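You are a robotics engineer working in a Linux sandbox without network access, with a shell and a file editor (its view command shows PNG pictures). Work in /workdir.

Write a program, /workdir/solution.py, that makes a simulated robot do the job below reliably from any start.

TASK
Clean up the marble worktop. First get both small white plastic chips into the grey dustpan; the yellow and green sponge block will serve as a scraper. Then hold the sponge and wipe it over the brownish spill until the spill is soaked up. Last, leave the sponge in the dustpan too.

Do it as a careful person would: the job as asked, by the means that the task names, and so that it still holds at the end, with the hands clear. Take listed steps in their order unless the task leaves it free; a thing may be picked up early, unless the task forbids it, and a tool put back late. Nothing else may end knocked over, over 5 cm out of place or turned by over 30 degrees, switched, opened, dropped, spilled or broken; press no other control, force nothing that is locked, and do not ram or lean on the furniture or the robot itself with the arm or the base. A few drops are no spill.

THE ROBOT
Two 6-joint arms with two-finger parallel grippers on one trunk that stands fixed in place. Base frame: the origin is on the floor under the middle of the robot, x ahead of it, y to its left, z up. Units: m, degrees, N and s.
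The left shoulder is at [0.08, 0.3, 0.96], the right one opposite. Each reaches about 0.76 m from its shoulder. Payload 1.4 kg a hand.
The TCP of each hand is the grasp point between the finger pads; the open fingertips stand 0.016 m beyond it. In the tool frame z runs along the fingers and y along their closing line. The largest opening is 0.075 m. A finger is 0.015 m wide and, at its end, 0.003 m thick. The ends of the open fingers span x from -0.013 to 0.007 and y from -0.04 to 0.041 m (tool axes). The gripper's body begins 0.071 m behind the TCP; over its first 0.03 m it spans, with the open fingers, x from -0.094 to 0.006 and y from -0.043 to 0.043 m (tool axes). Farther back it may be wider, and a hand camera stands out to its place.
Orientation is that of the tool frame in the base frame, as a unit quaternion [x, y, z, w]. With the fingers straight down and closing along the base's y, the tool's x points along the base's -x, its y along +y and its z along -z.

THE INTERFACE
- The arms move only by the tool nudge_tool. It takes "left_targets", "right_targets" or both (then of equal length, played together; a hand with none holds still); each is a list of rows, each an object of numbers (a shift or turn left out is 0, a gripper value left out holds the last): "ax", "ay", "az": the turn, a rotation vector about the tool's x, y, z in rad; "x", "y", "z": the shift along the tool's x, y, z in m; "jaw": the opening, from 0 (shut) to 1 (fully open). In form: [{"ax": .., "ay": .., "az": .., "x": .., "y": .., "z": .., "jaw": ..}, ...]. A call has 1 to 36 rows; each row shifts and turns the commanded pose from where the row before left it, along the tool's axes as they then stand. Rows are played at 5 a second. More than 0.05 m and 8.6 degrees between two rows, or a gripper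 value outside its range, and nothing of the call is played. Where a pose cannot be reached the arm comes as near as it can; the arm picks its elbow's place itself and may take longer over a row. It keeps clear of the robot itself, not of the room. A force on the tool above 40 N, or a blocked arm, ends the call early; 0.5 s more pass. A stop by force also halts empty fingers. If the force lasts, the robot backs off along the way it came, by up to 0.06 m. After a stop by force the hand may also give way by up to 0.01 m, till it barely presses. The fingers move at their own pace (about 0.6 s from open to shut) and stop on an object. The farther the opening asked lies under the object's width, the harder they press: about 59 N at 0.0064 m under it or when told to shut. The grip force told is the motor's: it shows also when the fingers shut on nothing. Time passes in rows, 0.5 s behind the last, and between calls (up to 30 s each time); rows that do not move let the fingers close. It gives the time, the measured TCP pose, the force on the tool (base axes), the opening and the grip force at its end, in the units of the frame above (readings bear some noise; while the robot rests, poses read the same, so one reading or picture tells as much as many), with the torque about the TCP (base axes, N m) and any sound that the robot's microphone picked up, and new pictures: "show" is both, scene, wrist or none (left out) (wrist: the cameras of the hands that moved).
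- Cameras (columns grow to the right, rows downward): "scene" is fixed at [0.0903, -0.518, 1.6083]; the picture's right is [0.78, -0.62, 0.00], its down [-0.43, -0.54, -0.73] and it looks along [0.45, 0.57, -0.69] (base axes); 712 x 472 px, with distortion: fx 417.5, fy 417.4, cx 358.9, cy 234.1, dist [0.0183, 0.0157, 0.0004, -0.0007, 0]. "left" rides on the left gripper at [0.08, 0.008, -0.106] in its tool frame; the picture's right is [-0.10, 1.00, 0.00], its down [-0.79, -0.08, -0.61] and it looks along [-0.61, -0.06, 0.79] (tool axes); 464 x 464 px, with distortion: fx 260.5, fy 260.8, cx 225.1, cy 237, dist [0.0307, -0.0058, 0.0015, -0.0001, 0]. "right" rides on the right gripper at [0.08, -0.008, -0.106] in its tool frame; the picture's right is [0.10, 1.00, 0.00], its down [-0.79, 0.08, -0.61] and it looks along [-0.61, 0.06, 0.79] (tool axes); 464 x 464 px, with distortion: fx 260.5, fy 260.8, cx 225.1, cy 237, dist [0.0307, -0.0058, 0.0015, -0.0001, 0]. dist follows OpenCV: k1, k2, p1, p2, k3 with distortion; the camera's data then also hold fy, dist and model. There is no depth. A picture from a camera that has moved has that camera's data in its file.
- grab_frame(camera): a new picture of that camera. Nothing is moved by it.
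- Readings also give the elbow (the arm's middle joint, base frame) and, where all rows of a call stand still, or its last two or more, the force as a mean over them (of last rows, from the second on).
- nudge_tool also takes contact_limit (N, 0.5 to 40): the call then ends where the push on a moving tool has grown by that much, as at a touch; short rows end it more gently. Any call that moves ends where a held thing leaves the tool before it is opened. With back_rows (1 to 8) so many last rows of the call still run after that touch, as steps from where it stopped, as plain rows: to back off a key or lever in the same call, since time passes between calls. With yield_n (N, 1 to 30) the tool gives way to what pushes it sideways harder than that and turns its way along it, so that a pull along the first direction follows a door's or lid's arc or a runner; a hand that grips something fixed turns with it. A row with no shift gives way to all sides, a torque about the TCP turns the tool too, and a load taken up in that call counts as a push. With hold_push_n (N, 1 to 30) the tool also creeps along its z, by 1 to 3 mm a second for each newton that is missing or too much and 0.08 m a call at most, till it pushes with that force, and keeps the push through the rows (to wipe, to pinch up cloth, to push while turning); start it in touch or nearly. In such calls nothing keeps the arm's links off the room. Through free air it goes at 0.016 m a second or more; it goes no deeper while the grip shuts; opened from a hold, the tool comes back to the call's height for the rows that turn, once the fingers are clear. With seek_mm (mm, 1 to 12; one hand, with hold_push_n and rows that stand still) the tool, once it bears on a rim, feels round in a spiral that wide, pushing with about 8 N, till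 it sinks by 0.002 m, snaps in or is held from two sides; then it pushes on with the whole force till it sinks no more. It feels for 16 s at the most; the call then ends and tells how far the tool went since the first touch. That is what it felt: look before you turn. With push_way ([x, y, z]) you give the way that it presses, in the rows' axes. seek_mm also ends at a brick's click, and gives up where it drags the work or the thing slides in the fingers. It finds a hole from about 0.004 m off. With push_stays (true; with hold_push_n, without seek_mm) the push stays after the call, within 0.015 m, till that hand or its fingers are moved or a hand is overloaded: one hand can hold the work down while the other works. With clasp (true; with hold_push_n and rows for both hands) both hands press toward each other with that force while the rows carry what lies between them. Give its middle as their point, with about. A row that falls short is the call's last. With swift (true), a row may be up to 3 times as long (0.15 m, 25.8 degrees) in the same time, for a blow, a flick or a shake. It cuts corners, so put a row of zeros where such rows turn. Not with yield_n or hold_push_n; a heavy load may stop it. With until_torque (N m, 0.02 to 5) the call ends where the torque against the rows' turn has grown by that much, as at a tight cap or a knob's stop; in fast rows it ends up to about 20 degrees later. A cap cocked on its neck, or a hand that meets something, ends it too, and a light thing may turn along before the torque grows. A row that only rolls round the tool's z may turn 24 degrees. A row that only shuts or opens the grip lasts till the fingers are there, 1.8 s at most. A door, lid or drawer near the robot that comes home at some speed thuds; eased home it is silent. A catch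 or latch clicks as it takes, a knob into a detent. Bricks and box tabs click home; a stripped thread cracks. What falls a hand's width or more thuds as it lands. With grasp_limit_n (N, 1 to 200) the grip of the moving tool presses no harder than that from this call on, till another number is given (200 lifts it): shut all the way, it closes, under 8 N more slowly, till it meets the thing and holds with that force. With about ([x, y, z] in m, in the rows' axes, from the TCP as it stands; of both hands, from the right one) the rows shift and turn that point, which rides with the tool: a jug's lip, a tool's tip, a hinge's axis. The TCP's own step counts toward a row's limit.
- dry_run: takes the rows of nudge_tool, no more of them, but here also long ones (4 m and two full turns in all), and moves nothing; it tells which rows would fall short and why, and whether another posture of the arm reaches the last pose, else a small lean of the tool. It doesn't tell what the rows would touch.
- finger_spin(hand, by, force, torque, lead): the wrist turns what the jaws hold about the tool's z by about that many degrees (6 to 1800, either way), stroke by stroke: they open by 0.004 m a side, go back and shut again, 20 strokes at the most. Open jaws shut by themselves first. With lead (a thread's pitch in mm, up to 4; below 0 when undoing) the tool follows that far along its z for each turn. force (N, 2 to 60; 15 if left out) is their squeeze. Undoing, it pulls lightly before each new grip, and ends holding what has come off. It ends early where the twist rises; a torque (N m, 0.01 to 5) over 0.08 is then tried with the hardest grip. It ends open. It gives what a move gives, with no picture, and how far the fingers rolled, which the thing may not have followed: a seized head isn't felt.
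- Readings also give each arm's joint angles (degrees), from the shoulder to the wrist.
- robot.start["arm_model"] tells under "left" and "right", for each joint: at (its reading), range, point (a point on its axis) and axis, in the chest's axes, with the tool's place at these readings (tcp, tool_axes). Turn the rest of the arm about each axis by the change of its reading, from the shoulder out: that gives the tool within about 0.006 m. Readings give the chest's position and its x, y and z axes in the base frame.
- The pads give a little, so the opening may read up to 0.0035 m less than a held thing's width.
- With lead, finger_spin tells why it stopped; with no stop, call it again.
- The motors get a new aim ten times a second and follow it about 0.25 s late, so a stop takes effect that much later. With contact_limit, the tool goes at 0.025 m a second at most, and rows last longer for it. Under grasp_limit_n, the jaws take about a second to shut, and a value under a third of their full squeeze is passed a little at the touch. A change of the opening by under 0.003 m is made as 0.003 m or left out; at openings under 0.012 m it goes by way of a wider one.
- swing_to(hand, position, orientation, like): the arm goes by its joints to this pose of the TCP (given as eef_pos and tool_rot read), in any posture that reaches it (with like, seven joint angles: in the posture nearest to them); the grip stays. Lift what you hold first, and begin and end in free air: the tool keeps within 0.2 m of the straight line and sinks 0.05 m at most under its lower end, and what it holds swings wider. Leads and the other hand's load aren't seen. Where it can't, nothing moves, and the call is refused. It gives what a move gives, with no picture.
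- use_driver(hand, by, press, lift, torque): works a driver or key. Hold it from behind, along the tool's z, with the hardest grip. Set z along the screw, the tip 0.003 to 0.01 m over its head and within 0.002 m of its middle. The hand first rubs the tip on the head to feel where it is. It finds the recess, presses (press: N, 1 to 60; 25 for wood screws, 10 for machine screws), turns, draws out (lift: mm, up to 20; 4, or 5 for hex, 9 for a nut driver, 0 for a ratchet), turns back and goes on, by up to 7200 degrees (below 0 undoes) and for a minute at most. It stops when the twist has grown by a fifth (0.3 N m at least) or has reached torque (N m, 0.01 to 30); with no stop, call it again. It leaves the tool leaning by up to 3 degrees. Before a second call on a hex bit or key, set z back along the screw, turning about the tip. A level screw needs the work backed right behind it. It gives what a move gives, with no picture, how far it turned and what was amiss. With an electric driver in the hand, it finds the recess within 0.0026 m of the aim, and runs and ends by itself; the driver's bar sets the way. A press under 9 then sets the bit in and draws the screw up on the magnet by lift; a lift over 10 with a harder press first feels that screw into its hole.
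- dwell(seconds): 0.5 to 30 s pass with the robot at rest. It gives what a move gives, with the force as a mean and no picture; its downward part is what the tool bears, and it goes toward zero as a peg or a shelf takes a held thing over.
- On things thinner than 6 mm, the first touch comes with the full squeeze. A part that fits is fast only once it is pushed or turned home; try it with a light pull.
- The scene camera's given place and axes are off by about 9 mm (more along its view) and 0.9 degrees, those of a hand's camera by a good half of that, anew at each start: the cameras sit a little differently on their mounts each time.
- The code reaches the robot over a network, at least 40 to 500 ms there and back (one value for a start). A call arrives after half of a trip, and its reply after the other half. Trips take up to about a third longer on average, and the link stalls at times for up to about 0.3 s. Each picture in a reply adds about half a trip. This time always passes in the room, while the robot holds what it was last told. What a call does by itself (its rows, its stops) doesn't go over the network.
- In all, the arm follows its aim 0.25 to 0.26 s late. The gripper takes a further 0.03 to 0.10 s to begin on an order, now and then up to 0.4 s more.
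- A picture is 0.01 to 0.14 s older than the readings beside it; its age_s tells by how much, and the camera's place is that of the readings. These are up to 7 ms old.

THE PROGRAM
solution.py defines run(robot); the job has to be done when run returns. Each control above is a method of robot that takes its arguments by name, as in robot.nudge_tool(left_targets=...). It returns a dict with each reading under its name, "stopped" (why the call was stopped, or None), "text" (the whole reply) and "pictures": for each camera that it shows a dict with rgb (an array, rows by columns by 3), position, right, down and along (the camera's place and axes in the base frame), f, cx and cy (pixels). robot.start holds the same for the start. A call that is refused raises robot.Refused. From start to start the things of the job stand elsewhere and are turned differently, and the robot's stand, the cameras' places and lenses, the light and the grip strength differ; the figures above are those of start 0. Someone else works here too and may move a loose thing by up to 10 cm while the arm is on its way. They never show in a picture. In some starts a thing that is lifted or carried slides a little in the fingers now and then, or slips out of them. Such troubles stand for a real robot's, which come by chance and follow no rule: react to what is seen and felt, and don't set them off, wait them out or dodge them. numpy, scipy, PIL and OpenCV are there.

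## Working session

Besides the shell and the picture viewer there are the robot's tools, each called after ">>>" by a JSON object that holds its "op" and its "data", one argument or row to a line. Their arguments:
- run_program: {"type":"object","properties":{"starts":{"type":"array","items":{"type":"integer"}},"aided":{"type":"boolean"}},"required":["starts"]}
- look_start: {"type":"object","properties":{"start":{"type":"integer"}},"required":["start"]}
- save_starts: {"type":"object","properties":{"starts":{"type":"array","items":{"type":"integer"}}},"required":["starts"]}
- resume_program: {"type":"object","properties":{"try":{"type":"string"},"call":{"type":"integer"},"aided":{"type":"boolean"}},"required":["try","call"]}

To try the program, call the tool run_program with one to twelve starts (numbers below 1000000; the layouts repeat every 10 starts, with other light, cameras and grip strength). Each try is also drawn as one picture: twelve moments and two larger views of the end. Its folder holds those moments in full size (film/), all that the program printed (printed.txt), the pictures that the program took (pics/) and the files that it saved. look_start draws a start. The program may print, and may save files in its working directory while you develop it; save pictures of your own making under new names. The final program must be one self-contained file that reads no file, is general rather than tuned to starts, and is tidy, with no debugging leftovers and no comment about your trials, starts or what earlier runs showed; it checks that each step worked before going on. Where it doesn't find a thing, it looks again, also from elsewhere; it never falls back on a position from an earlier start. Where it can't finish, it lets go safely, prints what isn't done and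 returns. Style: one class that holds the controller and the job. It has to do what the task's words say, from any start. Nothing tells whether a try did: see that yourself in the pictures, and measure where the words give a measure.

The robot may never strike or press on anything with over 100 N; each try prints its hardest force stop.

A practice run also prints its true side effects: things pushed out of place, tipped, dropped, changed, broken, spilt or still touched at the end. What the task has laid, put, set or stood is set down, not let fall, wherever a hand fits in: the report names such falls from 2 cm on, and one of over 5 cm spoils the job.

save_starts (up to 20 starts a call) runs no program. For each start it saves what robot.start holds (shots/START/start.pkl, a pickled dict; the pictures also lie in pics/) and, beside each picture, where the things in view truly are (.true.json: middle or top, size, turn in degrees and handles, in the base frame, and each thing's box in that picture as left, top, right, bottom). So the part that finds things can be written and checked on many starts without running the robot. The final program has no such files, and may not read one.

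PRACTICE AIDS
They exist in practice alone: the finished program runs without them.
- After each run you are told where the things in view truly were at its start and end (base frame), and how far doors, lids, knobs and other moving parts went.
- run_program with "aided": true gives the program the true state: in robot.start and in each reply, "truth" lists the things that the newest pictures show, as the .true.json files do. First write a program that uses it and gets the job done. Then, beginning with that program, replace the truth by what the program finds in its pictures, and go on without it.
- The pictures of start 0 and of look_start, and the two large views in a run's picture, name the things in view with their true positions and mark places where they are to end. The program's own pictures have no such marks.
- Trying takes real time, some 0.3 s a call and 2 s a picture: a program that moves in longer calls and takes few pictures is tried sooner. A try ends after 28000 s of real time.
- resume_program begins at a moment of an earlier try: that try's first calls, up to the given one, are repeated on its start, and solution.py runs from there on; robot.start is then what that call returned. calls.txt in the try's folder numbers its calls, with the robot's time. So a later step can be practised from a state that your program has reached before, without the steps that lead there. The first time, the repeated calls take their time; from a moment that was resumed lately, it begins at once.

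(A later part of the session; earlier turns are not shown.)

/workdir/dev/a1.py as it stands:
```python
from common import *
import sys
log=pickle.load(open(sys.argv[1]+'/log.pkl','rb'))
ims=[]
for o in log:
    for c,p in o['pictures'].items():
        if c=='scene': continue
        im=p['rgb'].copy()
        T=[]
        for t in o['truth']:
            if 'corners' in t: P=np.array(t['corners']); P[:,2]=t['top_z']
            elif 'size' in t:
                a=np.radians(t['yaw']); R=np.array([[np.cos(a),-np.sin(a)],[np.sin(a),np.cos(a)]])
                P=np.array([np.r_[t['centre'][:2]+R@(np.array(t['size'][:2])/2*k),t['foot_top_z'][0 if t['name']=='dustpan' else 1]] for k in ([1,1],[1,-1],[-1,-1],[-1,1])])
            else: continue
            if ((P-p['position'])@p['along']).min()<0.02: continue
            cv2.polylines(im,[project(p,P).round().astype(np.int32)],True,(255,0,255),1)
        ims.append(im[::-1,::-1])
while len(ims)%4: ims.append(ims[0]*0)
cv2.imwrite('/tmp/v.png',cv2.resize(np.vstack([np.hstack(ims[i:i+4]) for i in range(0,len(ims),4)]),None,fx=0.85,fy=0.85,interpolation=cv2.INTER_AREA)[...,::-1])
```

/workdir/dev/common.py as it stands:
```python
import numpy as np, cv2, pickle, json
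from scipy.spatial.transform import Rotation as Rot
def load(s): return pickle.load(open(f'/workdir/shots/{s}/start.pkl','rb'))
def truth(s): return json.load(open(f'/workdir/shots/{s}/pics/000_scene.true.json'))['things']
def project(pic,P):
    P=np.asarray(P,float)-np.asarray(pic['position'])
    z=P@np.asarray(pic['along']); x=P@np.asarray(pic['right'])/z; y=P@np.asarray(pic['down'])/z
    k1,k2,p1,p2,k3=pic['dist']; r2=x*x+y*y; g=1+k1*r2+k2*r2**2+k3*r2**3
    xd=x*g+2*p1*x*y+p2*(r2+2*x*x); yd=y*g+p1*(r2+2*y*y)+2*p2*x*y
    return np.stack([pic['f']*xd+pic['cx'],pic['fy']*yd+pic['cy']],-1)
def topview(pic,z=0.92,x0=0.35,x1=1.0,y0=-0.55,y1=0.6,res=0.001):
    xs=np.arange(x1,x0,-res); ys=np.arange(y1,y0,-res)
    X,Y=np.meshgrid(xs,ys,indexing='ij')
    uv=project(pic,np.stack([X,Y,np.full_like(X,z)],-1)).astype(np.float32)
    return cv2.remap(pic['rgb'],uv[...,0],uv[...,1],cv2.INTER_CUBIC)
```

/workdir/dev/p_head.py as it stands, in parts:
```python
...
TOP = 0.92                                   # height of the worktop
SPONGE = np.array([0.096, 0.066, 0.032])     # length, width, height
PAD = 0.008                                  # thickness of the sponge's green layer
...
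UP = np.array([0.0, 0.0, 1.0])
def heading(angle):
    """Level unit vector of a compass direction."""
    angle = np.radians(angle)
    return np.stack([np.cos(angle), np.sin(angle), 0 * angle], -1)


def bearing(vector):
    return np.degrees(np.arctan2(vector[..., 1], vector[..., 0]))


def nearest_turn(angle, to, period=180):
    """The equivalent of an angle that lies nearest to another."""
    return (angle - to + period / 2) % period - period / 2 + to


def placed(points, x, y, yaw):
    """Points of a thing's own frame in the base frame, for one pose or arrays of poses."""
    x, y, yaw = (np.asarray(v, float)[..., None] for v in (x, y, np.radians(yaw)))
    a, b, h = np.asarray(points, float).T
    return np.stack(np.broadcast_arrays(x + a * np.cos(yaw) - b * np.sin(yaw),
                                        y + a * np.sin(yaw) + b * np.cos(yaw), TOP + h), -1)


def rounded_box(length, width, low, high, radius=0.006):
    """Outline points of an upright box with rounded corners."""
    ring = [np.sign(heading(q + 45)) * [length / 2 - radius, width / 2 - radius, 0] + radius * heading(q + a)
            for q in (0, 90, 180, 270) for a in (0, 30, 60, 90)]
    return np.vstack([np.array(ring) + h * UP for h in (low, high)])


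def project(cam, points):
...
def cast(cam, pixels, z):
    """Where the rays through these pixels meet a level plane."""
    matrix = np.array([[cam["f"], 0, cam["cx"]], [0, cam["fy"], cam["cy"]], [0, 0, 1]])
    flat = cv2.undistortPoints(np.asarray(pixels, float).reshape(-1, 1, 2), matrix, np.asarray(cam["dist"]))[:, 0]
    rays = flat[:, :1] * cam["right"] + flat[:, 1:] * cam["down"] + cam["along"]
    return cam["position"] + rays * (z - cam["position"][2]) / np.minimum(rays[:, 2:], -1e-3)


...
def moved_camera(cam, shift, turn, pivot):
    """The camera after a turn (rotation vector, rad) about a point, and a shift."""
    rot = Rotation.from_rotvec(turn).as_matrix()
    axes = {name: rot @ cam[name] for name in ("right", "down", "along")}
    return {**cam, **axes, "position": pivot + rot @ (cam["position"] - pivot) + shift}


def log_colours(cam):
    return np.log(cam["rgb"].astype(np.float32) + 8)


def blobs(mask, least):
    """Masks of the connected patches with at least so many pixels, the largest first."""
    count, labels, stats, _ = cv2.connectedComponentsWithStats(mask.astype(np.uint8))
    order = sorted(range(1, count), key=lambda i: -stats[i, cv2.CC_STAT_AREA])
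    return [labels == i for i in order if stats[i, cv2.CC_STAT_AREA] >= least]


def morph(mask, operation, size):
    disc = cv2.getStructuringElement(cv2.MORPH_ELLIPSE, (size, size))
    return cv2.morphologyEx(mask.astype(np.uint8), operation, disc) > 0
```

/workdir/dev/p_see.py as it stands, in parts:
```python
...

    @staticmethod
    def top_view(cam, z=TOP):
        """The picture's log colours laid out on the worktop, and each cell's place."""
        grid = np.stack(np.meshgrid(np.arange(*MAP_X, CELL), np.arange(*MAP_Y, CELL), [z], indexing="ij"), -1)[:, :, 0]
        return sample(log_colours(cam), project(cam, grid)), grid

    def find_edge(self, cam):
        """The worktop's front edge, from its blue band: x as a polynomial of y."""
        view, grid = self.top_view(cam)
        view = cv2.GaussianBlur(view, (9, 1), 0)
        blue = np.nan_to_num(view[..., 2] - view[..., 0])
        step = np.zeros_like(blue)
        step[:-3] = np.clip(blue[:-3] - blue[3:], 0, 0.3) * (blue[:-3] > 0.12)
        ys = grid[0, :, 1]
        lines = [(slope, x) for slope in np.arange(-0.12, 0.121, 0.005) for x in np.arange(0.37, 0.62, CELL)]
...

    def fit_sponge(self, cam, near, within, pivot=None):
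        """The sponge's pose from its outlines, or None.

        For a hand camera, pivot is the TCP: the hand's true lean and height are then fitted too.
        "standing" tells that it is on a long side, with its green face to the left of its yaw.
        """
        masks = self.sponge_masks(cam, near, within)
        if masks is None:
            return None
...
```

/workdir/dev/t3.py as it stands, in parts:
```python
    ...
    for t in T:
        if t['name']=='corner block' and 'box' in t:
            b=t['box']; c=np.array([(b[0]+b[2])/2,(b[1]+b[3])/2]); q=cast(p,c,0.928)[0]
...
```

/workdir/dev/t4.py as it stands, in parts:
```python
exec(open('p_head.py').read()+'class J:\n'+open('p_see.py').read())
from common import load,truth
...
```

View /tmp/v.png

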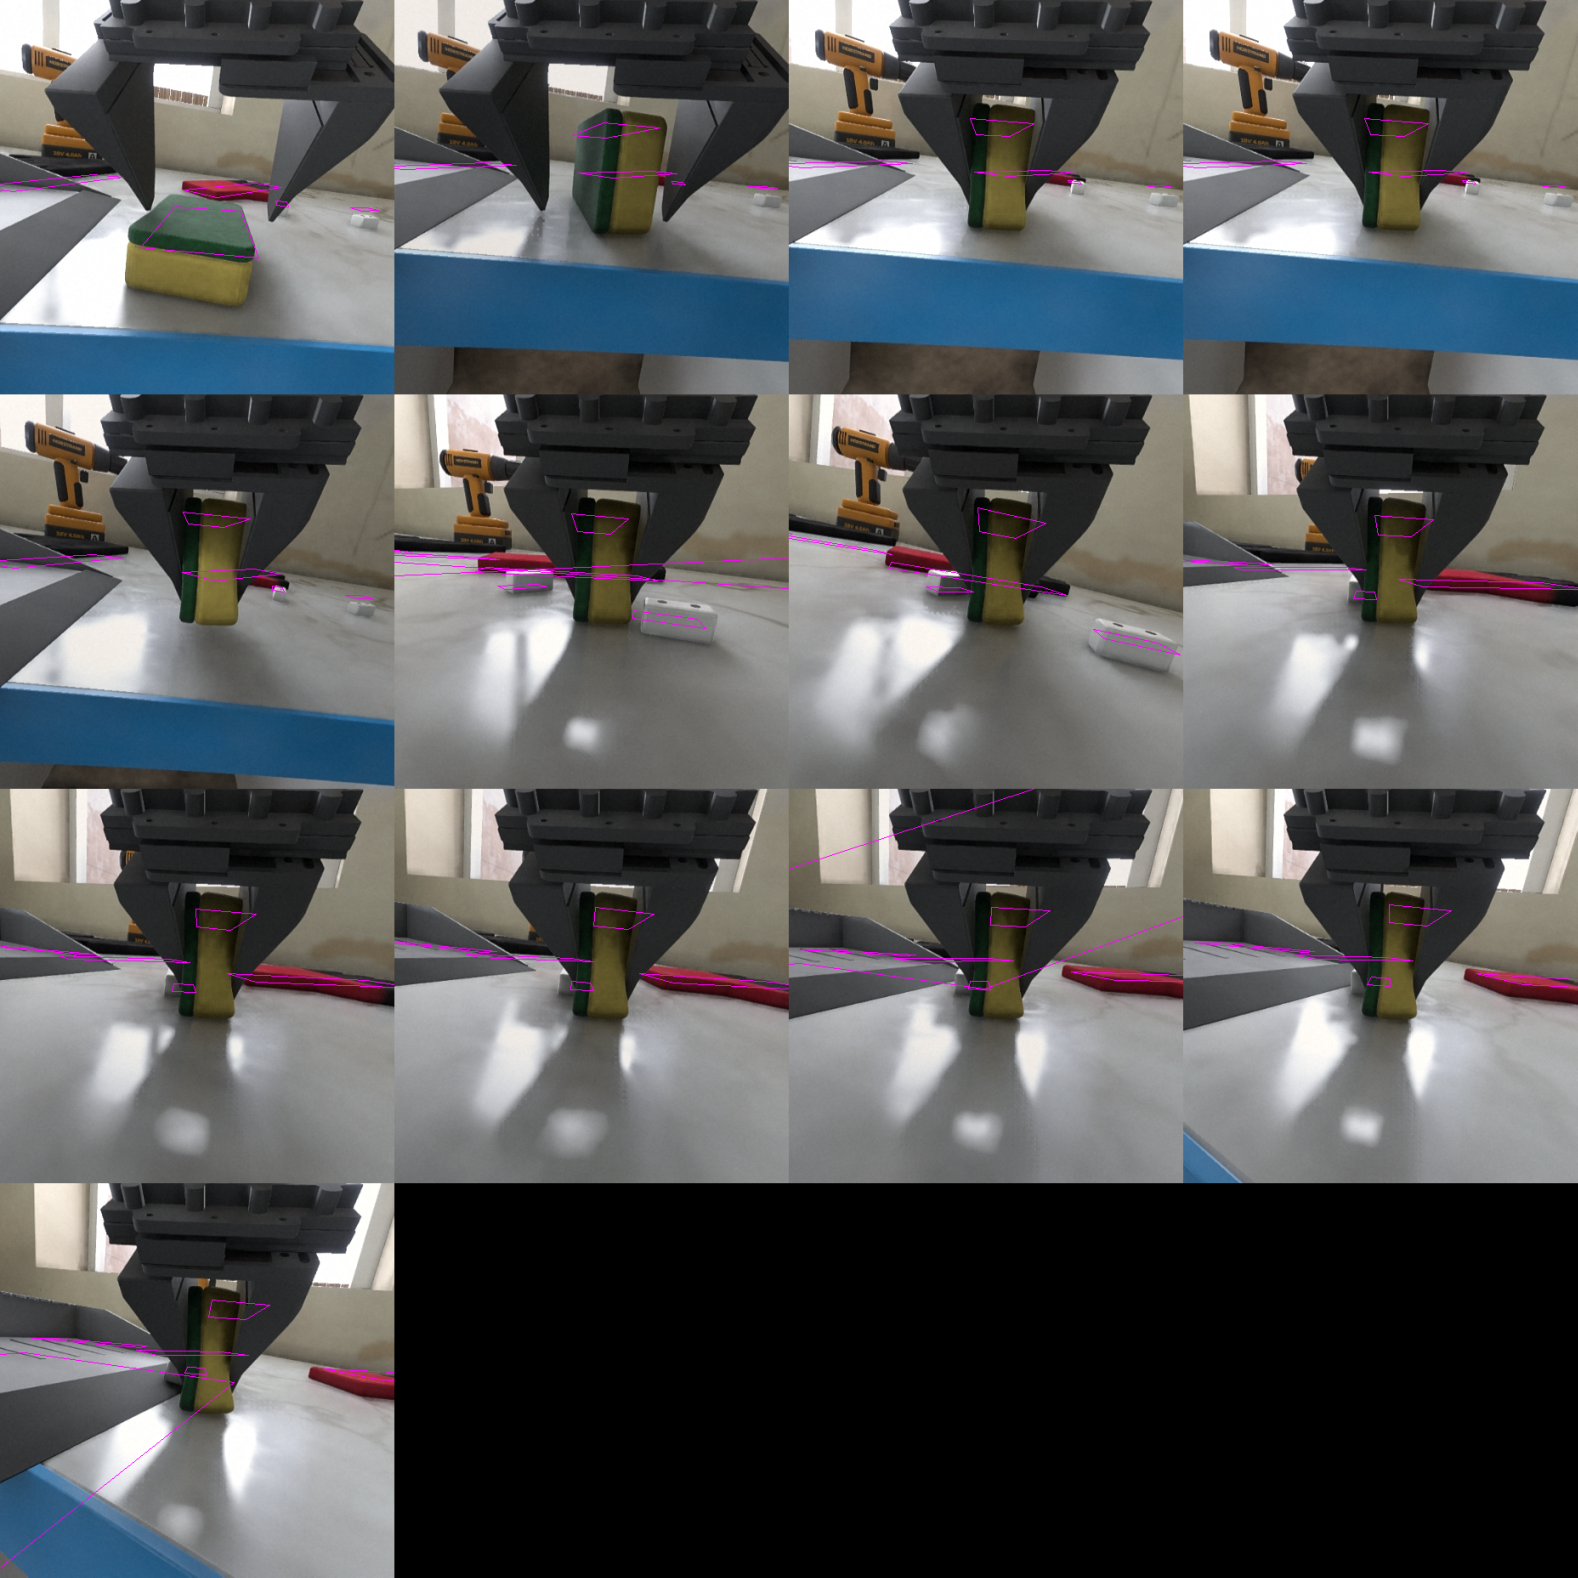

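```bash
cd /workdir/dev; python3 - <<'E'
from common import *
s=load(0); print([ (k,type(v).__name__) for k,v in s.items()]); print({k:(v if k!='rgb' else v.shape) for k,v in s['pictures']['left'].items()})
log=pickle.load(open('../runs/004_start5/log.pkl','rb'))
for i,o in enumerate(log): print(i,list(o['pictures']),o.get('left_eef_pos'),o.get('left_width'))
print(log[-1].keys())
E
python3 a1.py ../runs/004_start5
```

```text
[('stopped', 'NoneType'), ('text', 'str'), ('time', 'float'), ('left_eef_pos', 'list'), ('left_tool_rot', 'list'), ('left_wrist_force', 'list'), ('left_wrist_torque', 'list'), ('left_width', 'float'), ('left_grip_force', 'float'), ('left_joint angles', 'list'), ('left_elbow', 'list'), ('right_eef_pos', 'list'), ('right_tool_rot', 'list'), ('right_wrist_force', 'list'), ('right_wrist_torque', 'list'), ('right_width', 'float'), ('right_grip_force', 'float'), ('right_joint angles', 'list'), ('right_elbow', 'list'), ('chest position', 'list'), ('chest axes', 'list'), ('pictures', 'dict'), ('arm_model', 'dict')]
{'position': array([0.2251, 0.3093, 0.9907]), 'right': array([0.0977, 0.9952, 0.0043]), 'down': array([ 0.7882, -0.08  ,  0.6101]), 'along': array([ 0.6075, -0.0562, -0.7923]), 'f': 260.5, 'cx': 225.1, 'cy': 237.0, 'fy': 260.8, 'dist': array([ 0.0307, -0.0058,  0.0015, -0.0001,  0.    ]), 'model': 'radial', 'age_s': 0.086, 'rgb': (464, 464, 3)}
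0 ['scene'] None None
1 ['scene'] None None
2 ['scene'] None None
3 ['scene'] None None
4 ['scene'] None None
5 ['scene'] None None
6 ['scene'] None None
7 ['scene'] None None
8 ['scene'] None None
9 ['left'] [0.3933, 0.127, 0.952] 0.0297
10 ['scene'] None None
11 ['left'] [0.3866, 0.1306, 1.0205] 0.0297
12 ['scene'] None None
13 ['left'] [0.4904, 0.3925, 0.9735] 0.0749
14 ['left'] [0.4884, 0.395, 0.9429] 0.0749
15 ['left'] [0.4894, 0.3953, 0.9464] 0.0304
16 ['left'] [0.4891, 0.3963, 0.9465] 0.029
17 ['scene'] None None
18 ['left'] [0.488, 0.3929, 1.0248] 0.0281
19 ['scene'] None None
20 ['scene'] None None
21 ['scene'] None None
22 ['scene'] None None
23 ['right'] [0.503, -0.0674, 0.9689] 0.0749
24 ['right'] [0.5029, -0.0675, 0.9689] 0.0749
25 ['right'] [0.5025, -0.0673, 0.9713] 0.0749
26 ['right'] [0.5025, -0.0674, 0.9713] 0.0749
27 ['scene'] None None
28 ['right'] [0.5026, -0.0676, 0.9713] 0.0749
29 ['scene'] None None
dict_keys(['stopped', 'text', 'taken', 'truth', 'pictures'])
```

View /tmp/v.png

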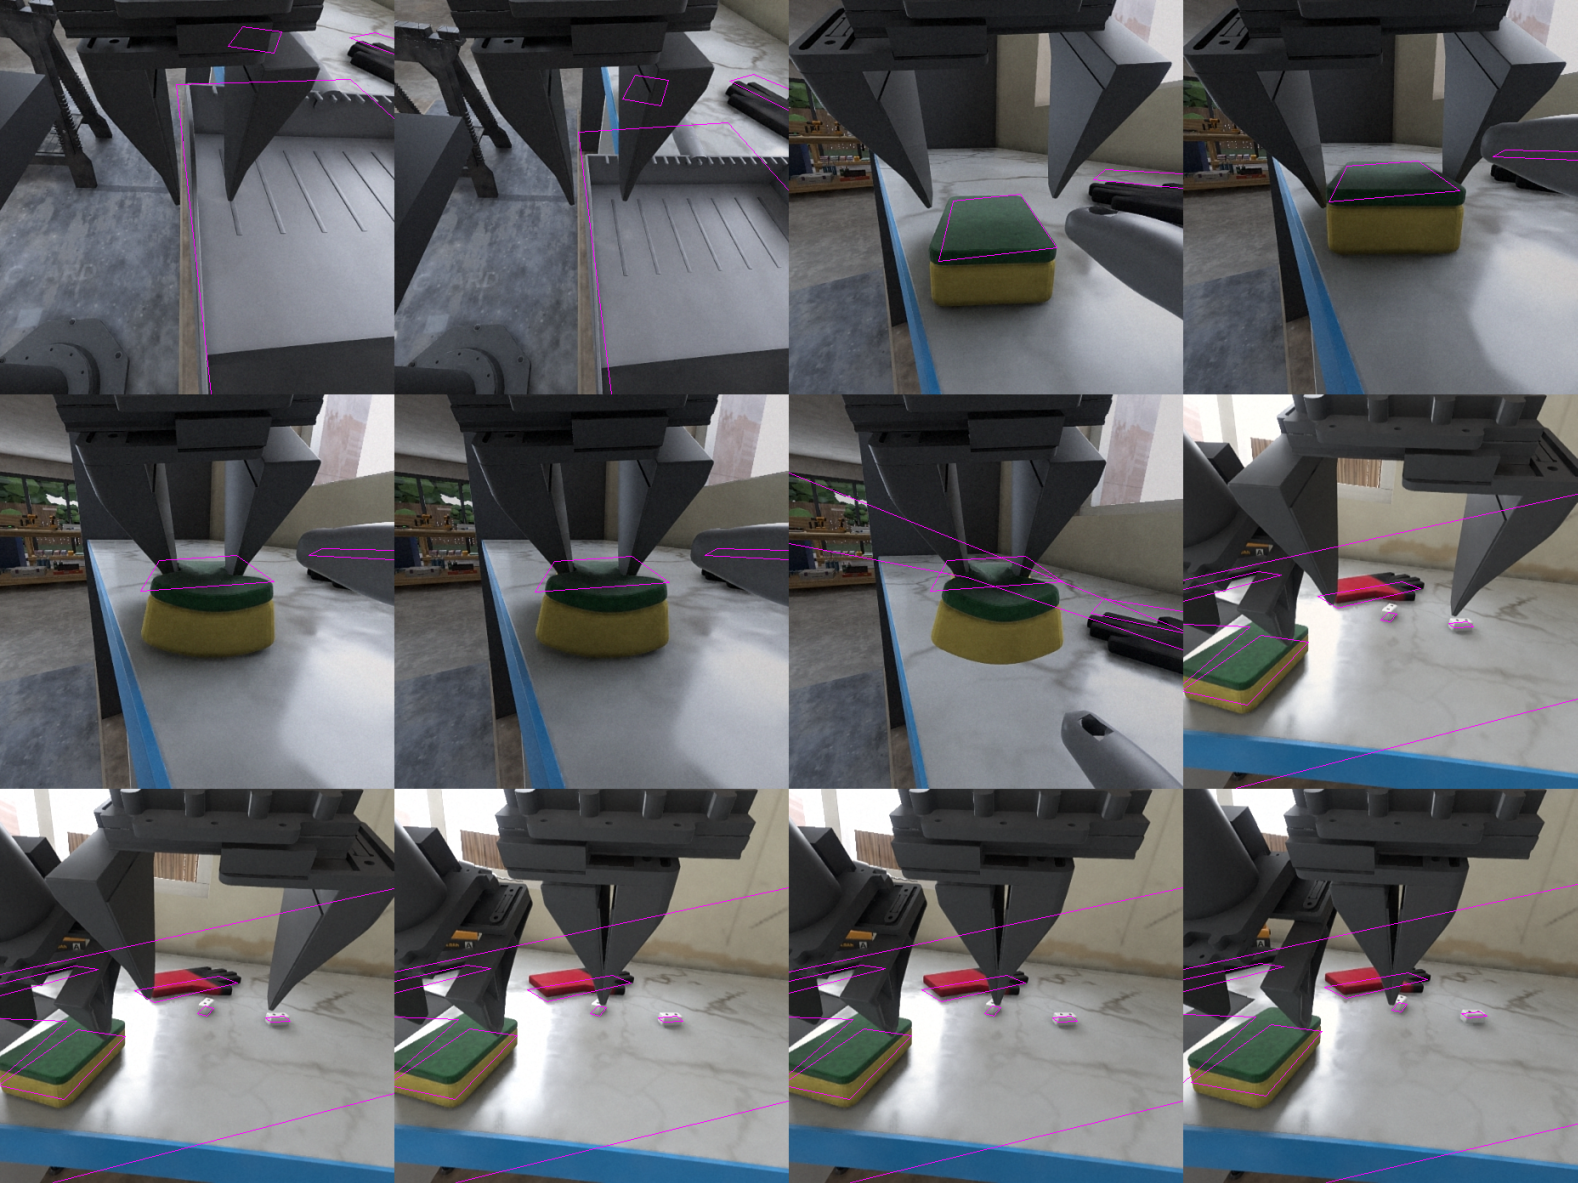

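```bash
cd /workdir/dev; python3 - <<'E'
s=open('p_see.py').read()
a=s.index('    @staticmethod\n    def sponge_masks'); b=s.index('    def fit_sponge')
s=s[:a]+'''    @staticmethod
    def sponge_masks(cam, near, within):
        """Masks of the sponge's green layer and of all of it, within a distance of a place."""
        r, g, b = np.moveaxis(cv2.GaussianBlur(log_colours(cam), (0, 0), 0.7), -1, 0)
        greenish, tint = (g - r > 0.1) & (g - b > 0.02), (r + g) / 2 - b
        green = greenish & morph(morph((g - r > 0.18) & (g - b > 0.08), cv2.MORPH_OPEN, 3), cv2.MORPH_DILATE, 5)
        yellow = (tint > 0.3) & morph(morph((tint > 0.45) & (r - g < 0.2) & ~green, cv2.MORPH_OPEN, 2), cv2.MORPH_DILATE, 3)
        for pad in blobs(morph(green, cv2.MORPH_CLOSE, 3), 20)[:6]:
            spot = cast(cam, np.argwhere(pad).mean(0)[::-1], TOP + SPONGE[2])[0]
            if (np.abs(spot[:2] - near[:2]) < within).all():
                return pad, next(whole for whole in blobs(morph(pad | yellow, cv2.MORPH_CLOSE, 5), 20) if whole[pad].any())
        return None

'''+s[b:]
open('p_see.py','w').write(s)
E
cat > t5.py <<'E'
import sys,time,pickle
exec(open('p_head.py').read()+'class J:\n'+open('p_see.py').read())
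from common import load,truth
np.set_printoptions(precision=4,suppress=True,linewidth=200)
j=J()
l4=pickle.load(open('../runs/004_start5/log.pkl','rb')); l5=pickle.load(open('../runs/005_start5/log.pkl','rb'))
h5=[o for o in l5 if 'right' in o['pictures']]
cases=[(l4[13],'left'),(l4[14],'left'),(l4[23],'right'),(l4[28],'right'),(h5[0],'right'),(h5[1],'right')]
for size,pad in (([0.096,0.066,0.032],0.008),([0.09,0.06,0.032],0.008),([0.092,0.062,0.032],0.008),([0.09,0.062,0.030],0.007),([0.09,0.064,0.032],0.008),([0.094,0.064,0.032],0.009)):
    SPONGE[:]=size; PAD=pad; print(size,pad)
    for o,h in cases:
        p=o['pictures'][h]; t=[t for t in o['truth'] if t['name']=='sponge'][0]
        t0=time.time(); f=j.fit_sponge(p,np.array(t['centre']),[0.1,0.1],np.array(o[h+'_eef_pos']))
        c=np.array(t['corners']); a=bearing(max((c[1]-c[0],c[2]-c[1]),key=np.linalg.norm))
        print('  ',f['at']-t['centre'],'yaw',round(float(nearest_turn(f['yaw']-a,0))),'lean',np.degrees(f['lean']).round(1),'%.4f'%f['misfit'],f['standing'],f['whole'],'%.1fs'%(time.time()-t0))
    M=[];Y=[]
    for s in range(0,60,3):
        p=load(s)['pictures']['scene']; sp=[t for t in truth(s) if t['name']=='sponge'][0]; f=j.fit_sponge(p,np.array([0.6,0.1]),[0.22,0.6])
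        c=np.array(sp['corners']); a=bearing(max((c[1]-c[0],c[2]-c[1]),key=np.linalg.norm)); M.append(f['misfit']); Y.append(nearest_turn(f['yaw']-a,0))
    print('  scene misfit',np.percentile(M,[50,90,100]),'yaw',np.round(Y))
E
python3 t5.py
```

```text
[0.096, 0.066, 0.032] 0.008
   [ 0.0017  0.0031 -0.014 ] yaw -1 lean [ 0.2 -5. ] 0.0020 False True 0.1s
   [ 0.0037  0.001  -0.0166] yaw -4 lean [ 5.8 -7.4] 0.0067 False True 0.1s
   [ 0.0134  0.0035 -0.0093] yaw -1 lean [-2.3  0.3] 0.0036 False False 0.1s
   [ 0.011   0.0033 -0.0125] yaw -1 lean [-3.2  1.5] 0.0027 False True 0.1s
   [ 0.0039  0.0017 -0.0092] yaw 0 lean [-4.3 -0.1] 0.0031 False True 0.1sTraceback (most recent call last):
  File "/workdir/dev/t5.py", line 15, in <module>
    print('  ',f['at']-t['centre'],'yaw',round(float(nearest_turn(f['yaw']-a,0))),'lean',np.degrees(f['lean']).round(1),'%.4f'%f['misfit'],f['standing'],f['whole'],'%.1fs'%(time.time()-t0))
               ~^^^^^^
TypeError: 'NoneType' object is not subscriptable
```

```bash
cd /workdir/dev; python3 - <<'E'
s=open('p_see.py').read()
a=s.index('    @staticmethod\n    def sponge_masks'); b=s.index('    @staticmethod\n    def pan_edges')
s=s[:a]+'''    @staticmethod
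    def sponge_masks(cam):
        """For each patch that may be the sponge, the masks of its green layer and of all of it."""
        r, g, b = np.moveaxis(cv2.GaussianBlur(log_colours(cam), (0, 0), 0.7), -1, 0)
        tint = (r + g) / 2 - b
        green = (g - r > 0.1) & (g - b > 0.02) & around((g - r > 0.18) & (g - b > 0.08), 3, 5)
        yellow = (tint > 0.3) & around((tint > 0.45) & (r - g < 0.2) & ~green, 2, 3)
        for pad in blobs(morph(green, cv2.MORPH_CLOSE, 3), 20)[:6]:
            yield pad, next(whole for whole in blobs(morph(pad | yellow, cv2.MORPH_CLOSE, 5), 20) if whole[pad].any())

    def find_sponge(self, cam, near, within, pivot=None):
        """The sponge's pose if it shows within a distance of a place, or None."""
        for masks in self.sponge_masks(cam):
            ray = cast(cam, np.argwhere(masks[1]).mean(0)[::-1], TOP + SPONGE[2] / 2)[0] - cam["position"]
            by_size = cam["f"] * SPONGE[0] / np.sqrt(masks[1].sum())
            middle = cam["position"] + ray * min(1.0, by_size / np.linalg.norm(ray))
            if (np.abs(middle - near)[:2] < np.add(within, 0.03)).all() and abs(middle[2] - TOP) < 0.1:
                sponge = self.fit_sponge(cam, masks, middle, pivot)
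                if sponge["misfit"] < 0.06 and (np.abs(sponge["at"] - near)[:2] < within).all():
                    return sponge
        return None

    @staticmethod
    def fit_sponge(cam, masks, middle, pivot):
        """The sponge's pose from its outlines.

        For a hand camera, pivot is the TCP: the hand's true lean and height are then fitted too.
        "standing" tells that it is on a long side, with its green face to the left of its yaw.
        """
        ways = heading(np.arange(0, 360, 15))[:, :2].T
        reach, clipped = [], []
        for mask in masks:
            pixels = np.argwhere(mask)[:, ::-1]
            outermost = pixels[np.argmax(pixels @ ways, 0)]
            reach.append((pixels @ ways).max(0))
            clipped.append(((outermost < 2) | (outermost > np.array(mask.shape[::-1]) - 3)).any(1))
        flat = [rounded_box(*SPONGE[:2], low, SPONGE[2]) for low in (SPONGE[2] - PAD, 0.001)]
        standing = [box[:, [0, 2, 1]] + [0, -SPONGE[2] / 2, SPONGE[1] / 2] for box in flat]

        def misses(v, boxes):
            view = cam if pivot is None else moved_camera(cam, -v[3] * UP, [v[4], v[5], 0], pivot)
            out = []
            for box, seen, cut, weight in zip(boxes, reach, clipped, (1.0, 0.4)):
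                miss = (project(view, placed(box, v[0], v[1], v[2] * 100)) @ ways).max(0) - seen
                out.append(weight * np.where(cut, np.minimum(miss, 0), miss))
            return np.concatenate(out + [v[3:] / [0.004, 0.04, 0.04]])

        span = np.sqrt(masks[1].sum()) + 30
        best = None
        for boxes, yaws in ((flat, (0, 45, 90, 135)), (standing, range(0, 360, 60))):
            for yaw in yaws:
                fit = least_squares(misses, [*middle[:2], yaw / 100, 0, 0, 0], args=(boxes,), loss="soft_l1",
                                    x_scale=[0.01, 0.01, 0.1, 0.01, 0.05, 0.05], max_nfev=30)
                misfit = np.abs(fit.fun[:-3]).mean() / span * (1.0 if boxes is flat else 1.5)
                if best is None or misfit < best["misfit"]:
                    best = {"at": np.array([*fit.x[:2], TOP + fit.x[3]]), "yaw": fit.x[2] * 100, "misfit": misfit,
                            "standing": boxes is standing, "lean": fit.x[4:], "whole": not np.any(clipped[0])}
            if best["misfit"] < 0.008:
                break
        return best

'''+s[b:]
open('p_see.py','w').write(s)
open('p_head.py','a').write('''

def around(mask, speck, width):
    """The surroundings of a mask, without its specks."""
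    return morph(morph(mask, cv2.MORPH_OPEN, speck), cv2.MORPH_DILATE, width)
''')
E
sed -i 's/j.fit_sponge/j.find_sponge/g; s/np.array(\[0.6,0.1\])/np.array([0.6,0.1,0.92])/g' t5.py t2.py t3.py; python3 t5.py
```

```text
[0.096, 0.066, 0.032] 0.008
   [ 0.0019  0.0035 -0.0142] yaw -1 lean [ 0.3 -5.1] 0.0017 False True 0.1s
   [ 0.0039  0.0014 -0.0167] yaw -4 lean [ 5.9 -7.4] 0.0054 False True 0.1s
   [ 0.0145  0.0043 -0.0097] yaw 0 lean [-2.2  0.2] 0.0028 False False 0.1s
   [ 0.0119  0.0039 -0.0129] yaw -1 lean [-3.1  1.4] 0.0022 False True 0.1s
   [ 0.0044  0.0016 -0.0093] yaw 0 lean [-4.3 -0.2] 0.0025 False True 0.1s
   [ 0.0041 -0.009  -0.0263] yaw -11 lean [-2.5  1.9] 0.0050 True True 0.2s
  scene misfit [0.0088 0.0125 0.0261] yaw [ 4. -8. -7.  2. -0. -2.  3.  5.  0. -0.  1. -2. -0.  0. -2.  1.  2.  8. -5.  0.]
[0.09, 0.06, 0.032] 0.008
   [-0.0036 -0.0065 -0.0092] yaw -1 lean [ 0.7 -5.4] 0.0028 False True 0.1s
   [-0.0013 -0.0088 -0.0155] yaw -5 lean [ 6.4 -7.4] 0.0080 False True 0.1s
   [ 0.0016 -0.0053 -0.0015] yaw -1 lean [-2.9  0.2] 0.0032 False False 0.1s
   [-0.0015 -0.0045 -0.0039] yaw -1 lean [-3.8  1.1] 0.0026 False True 0.1s
   [-0.0073  0.0031 -0.0055] yaw 0 lean [-4.4 -0.6] 0.0035 False True 0.1s
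   [-0.0086 -0.0073 -0.0224] yaw -11 lean [-2.6  0.8] 0.0092 True True 0.2s
  scene misfit [0.0076 0.013  0.0156] yaw [ 4. -1.  0. -0. -2.  2. -0. -0.  1.  3.  1.  1. -2.  3.  2.  1. -0.  1.  1. -1.]
[0.092, 0.062, 0.032] 0.008
   [-0.0017 -0.0032 -0.0108] yaw -1 lean [ 0.6 -5.3] 0.0020 False True 0.1s
   [ 0.0007 -0.0054 -0.0159] yaw -5 lean [ 6.3 -7.4] 0.0069 False True 0.1s
   [ 0.0059 -0.0022 -0.0043] yaw -1 lean [-2.7  0.2] 0.0030 False False 0.1s
   [ 0.003  -0.0017 -0.0069] yaw -1 lean [-3.5  1.2] 0.0022 False True 0.1s
   [-0.0034  0.0026 -0.0068] yaw 0 lean [-4.4 -0.5] 0.0028 False True 0.1s
   [-0.0044 -0.0079 -0.0237] yaw -11 lean [-2.6  0.9] 0.0077 True True 0.2s
  scene misfit [0.0044 0.0073 0.0188] yaw [ 4. -3. -2.  1. -1.  1.  1.  1.  1.  2.  1. -0. -1.  2.  1.  1. -0.  3. -0. -1.]
[0.09, 0.062, 0.03] 0.007
   [-0.0027 -0.0049 -0.0089] yaw -1 lean [ 0.1 -4.9] 0.0015 False True 0.1s
   [-0.0006 -0.0074 -0.0141] yaw -5 lean [ 5.9 -7.3] 0.0053 False True 0.1s
   [ 0.0013 -0.0036  0.0001] yaw 0 lean [-2.3  0.7] 0.0028 False False 0.1s
   [-0.0007 -0.0027 -0.0031] yaw -1 lean [-3.2  1.7] 0.0019 False True 0.1s
   [-0.0055  0.0029 -0.005 ] yaw 0 lean [-4.3  0. ] 0.0023 False True 0.1s
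   [-0.0065 -0.0069 -0.0235] yaw -11 lean [-2.6  1.6] 0.0053 True True 0.2s
  scene misfit [0.0071 0.011  0.0168] yaw [ 4. -2. -1.  1. -2.  1.  0.  1.  1.  3.  1.  0. -1.  3.  1.  1. -0.  2.  0. -1.]
[0.09, 0.064, 0.032] 0.008
   [-0.0009 -0.0019 -0.0122] yaw -1 lean [-0.  -4.9] 0.0018 False True 0.1s
   [ 0.001  -0.0036 -0.0162] yaw -4 lean [ 5.9 -7.4] 0.0059 False True 0.1s
   [ 0.0045  0.0002 -0.002 ] yaw -1 lean [-1.4  0.6] 0.0032 False False 0.1s
   [ 0.0025  0.0011 -0.0057] yaw -2 lean [-2.1  1.9] 0.0026 False True 0.1s
   [-0.0016  0.0025 -0.0079] yaw 0 lean [-4.3 -0. ] 0.0026 False True 0.1s
   [-0.0021 -0.0083 -0.025 ] yaw -11 lean [-2.5  1.6] 0.0063 True True 0.2s
  scene misfit [0.0046 0.0077 0.0199] yaw [ 4. -4. -3.  2. -1.  0.  1.  2.  1.  0.  1. -1. -1.  2. -1.  1. -2.  3. -1. -0.]
[0.094, 0.064, 0.032] 0.009
   [ 0.0003  0.0005 -0.012 ] yaw -1 lean [ 0.9 -5.5] 0.0019 False True 0.1s
   [ 0.003  -0.0015 -0.0162] yaw -5 lean [ 6.9 -7.5] 0.0067 False True 0.1s
   [ 0.0114  0.0017 -0.0057] yaw 0 lean [-2.2 -0.3] 0.0030 False False 0.1s
   [ 0.0086  0.0014 -0.0091] yaw -1 lean [-3.3  0.8] 0.0029 False True 0.1s
   [ 0.001   0.0021 -0.0076] yaw 0 lean [-4.4 -0.9] 0.0031 False True 0.1s
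   [ 0.0009 -0.0084 -0.025 ] yaw -12 lean [-2.4  1.6] 0.0064 True True 0.2s
  scene misfit [0.0056 0.0094 0.0233] yaw [ 4. -5. -4.  2. -0. -1.  3.  3.  0. -0.  1. -1. -1.  1. -1.  1.  0.  6. -3. -0.]
```

```bash
cd /workdir/dev; sed -i 's/SPONGE = np.array(\[0.096, 0.066, 0.032\])/SPONGE = np.array([0.092, 0.063, 0.031])/' p_head.py; cat > t6.py <<'E'
exec(open('p_head.py').read())
from common import load,truth
tiles=[]
for s in range(60):
    p=load(s)['pictures']['scene']
    for t in truth(s):
        if t['name']=='corner block' and 'box' in t:
            b=t['box']; c=np.array([(b[0]+b[2])/2,(b[1]+b[3])/2])
            im=cv2.resize(cv2.getRectSubPix(p['rgb'],(36,36),tuple(c)),None,fx=3.5,fy=3.5,interpolation=cv2.INTER_CUBIC)
            cv2.putText(im,str(s),(2,12),0,0.5,(255,255,0)); tiles.append(im)
print(len(tiles))
while len(tiles)%12: tiles.append(tiles[0]*0)
cv2.imwrite('/tmp/v.png',np.vstack([np.hstack(tiles[i:i+12]) for i in range(0,len(tiles),12)])[...,::-1])
E
python3 t6.py
```

```text
120
```

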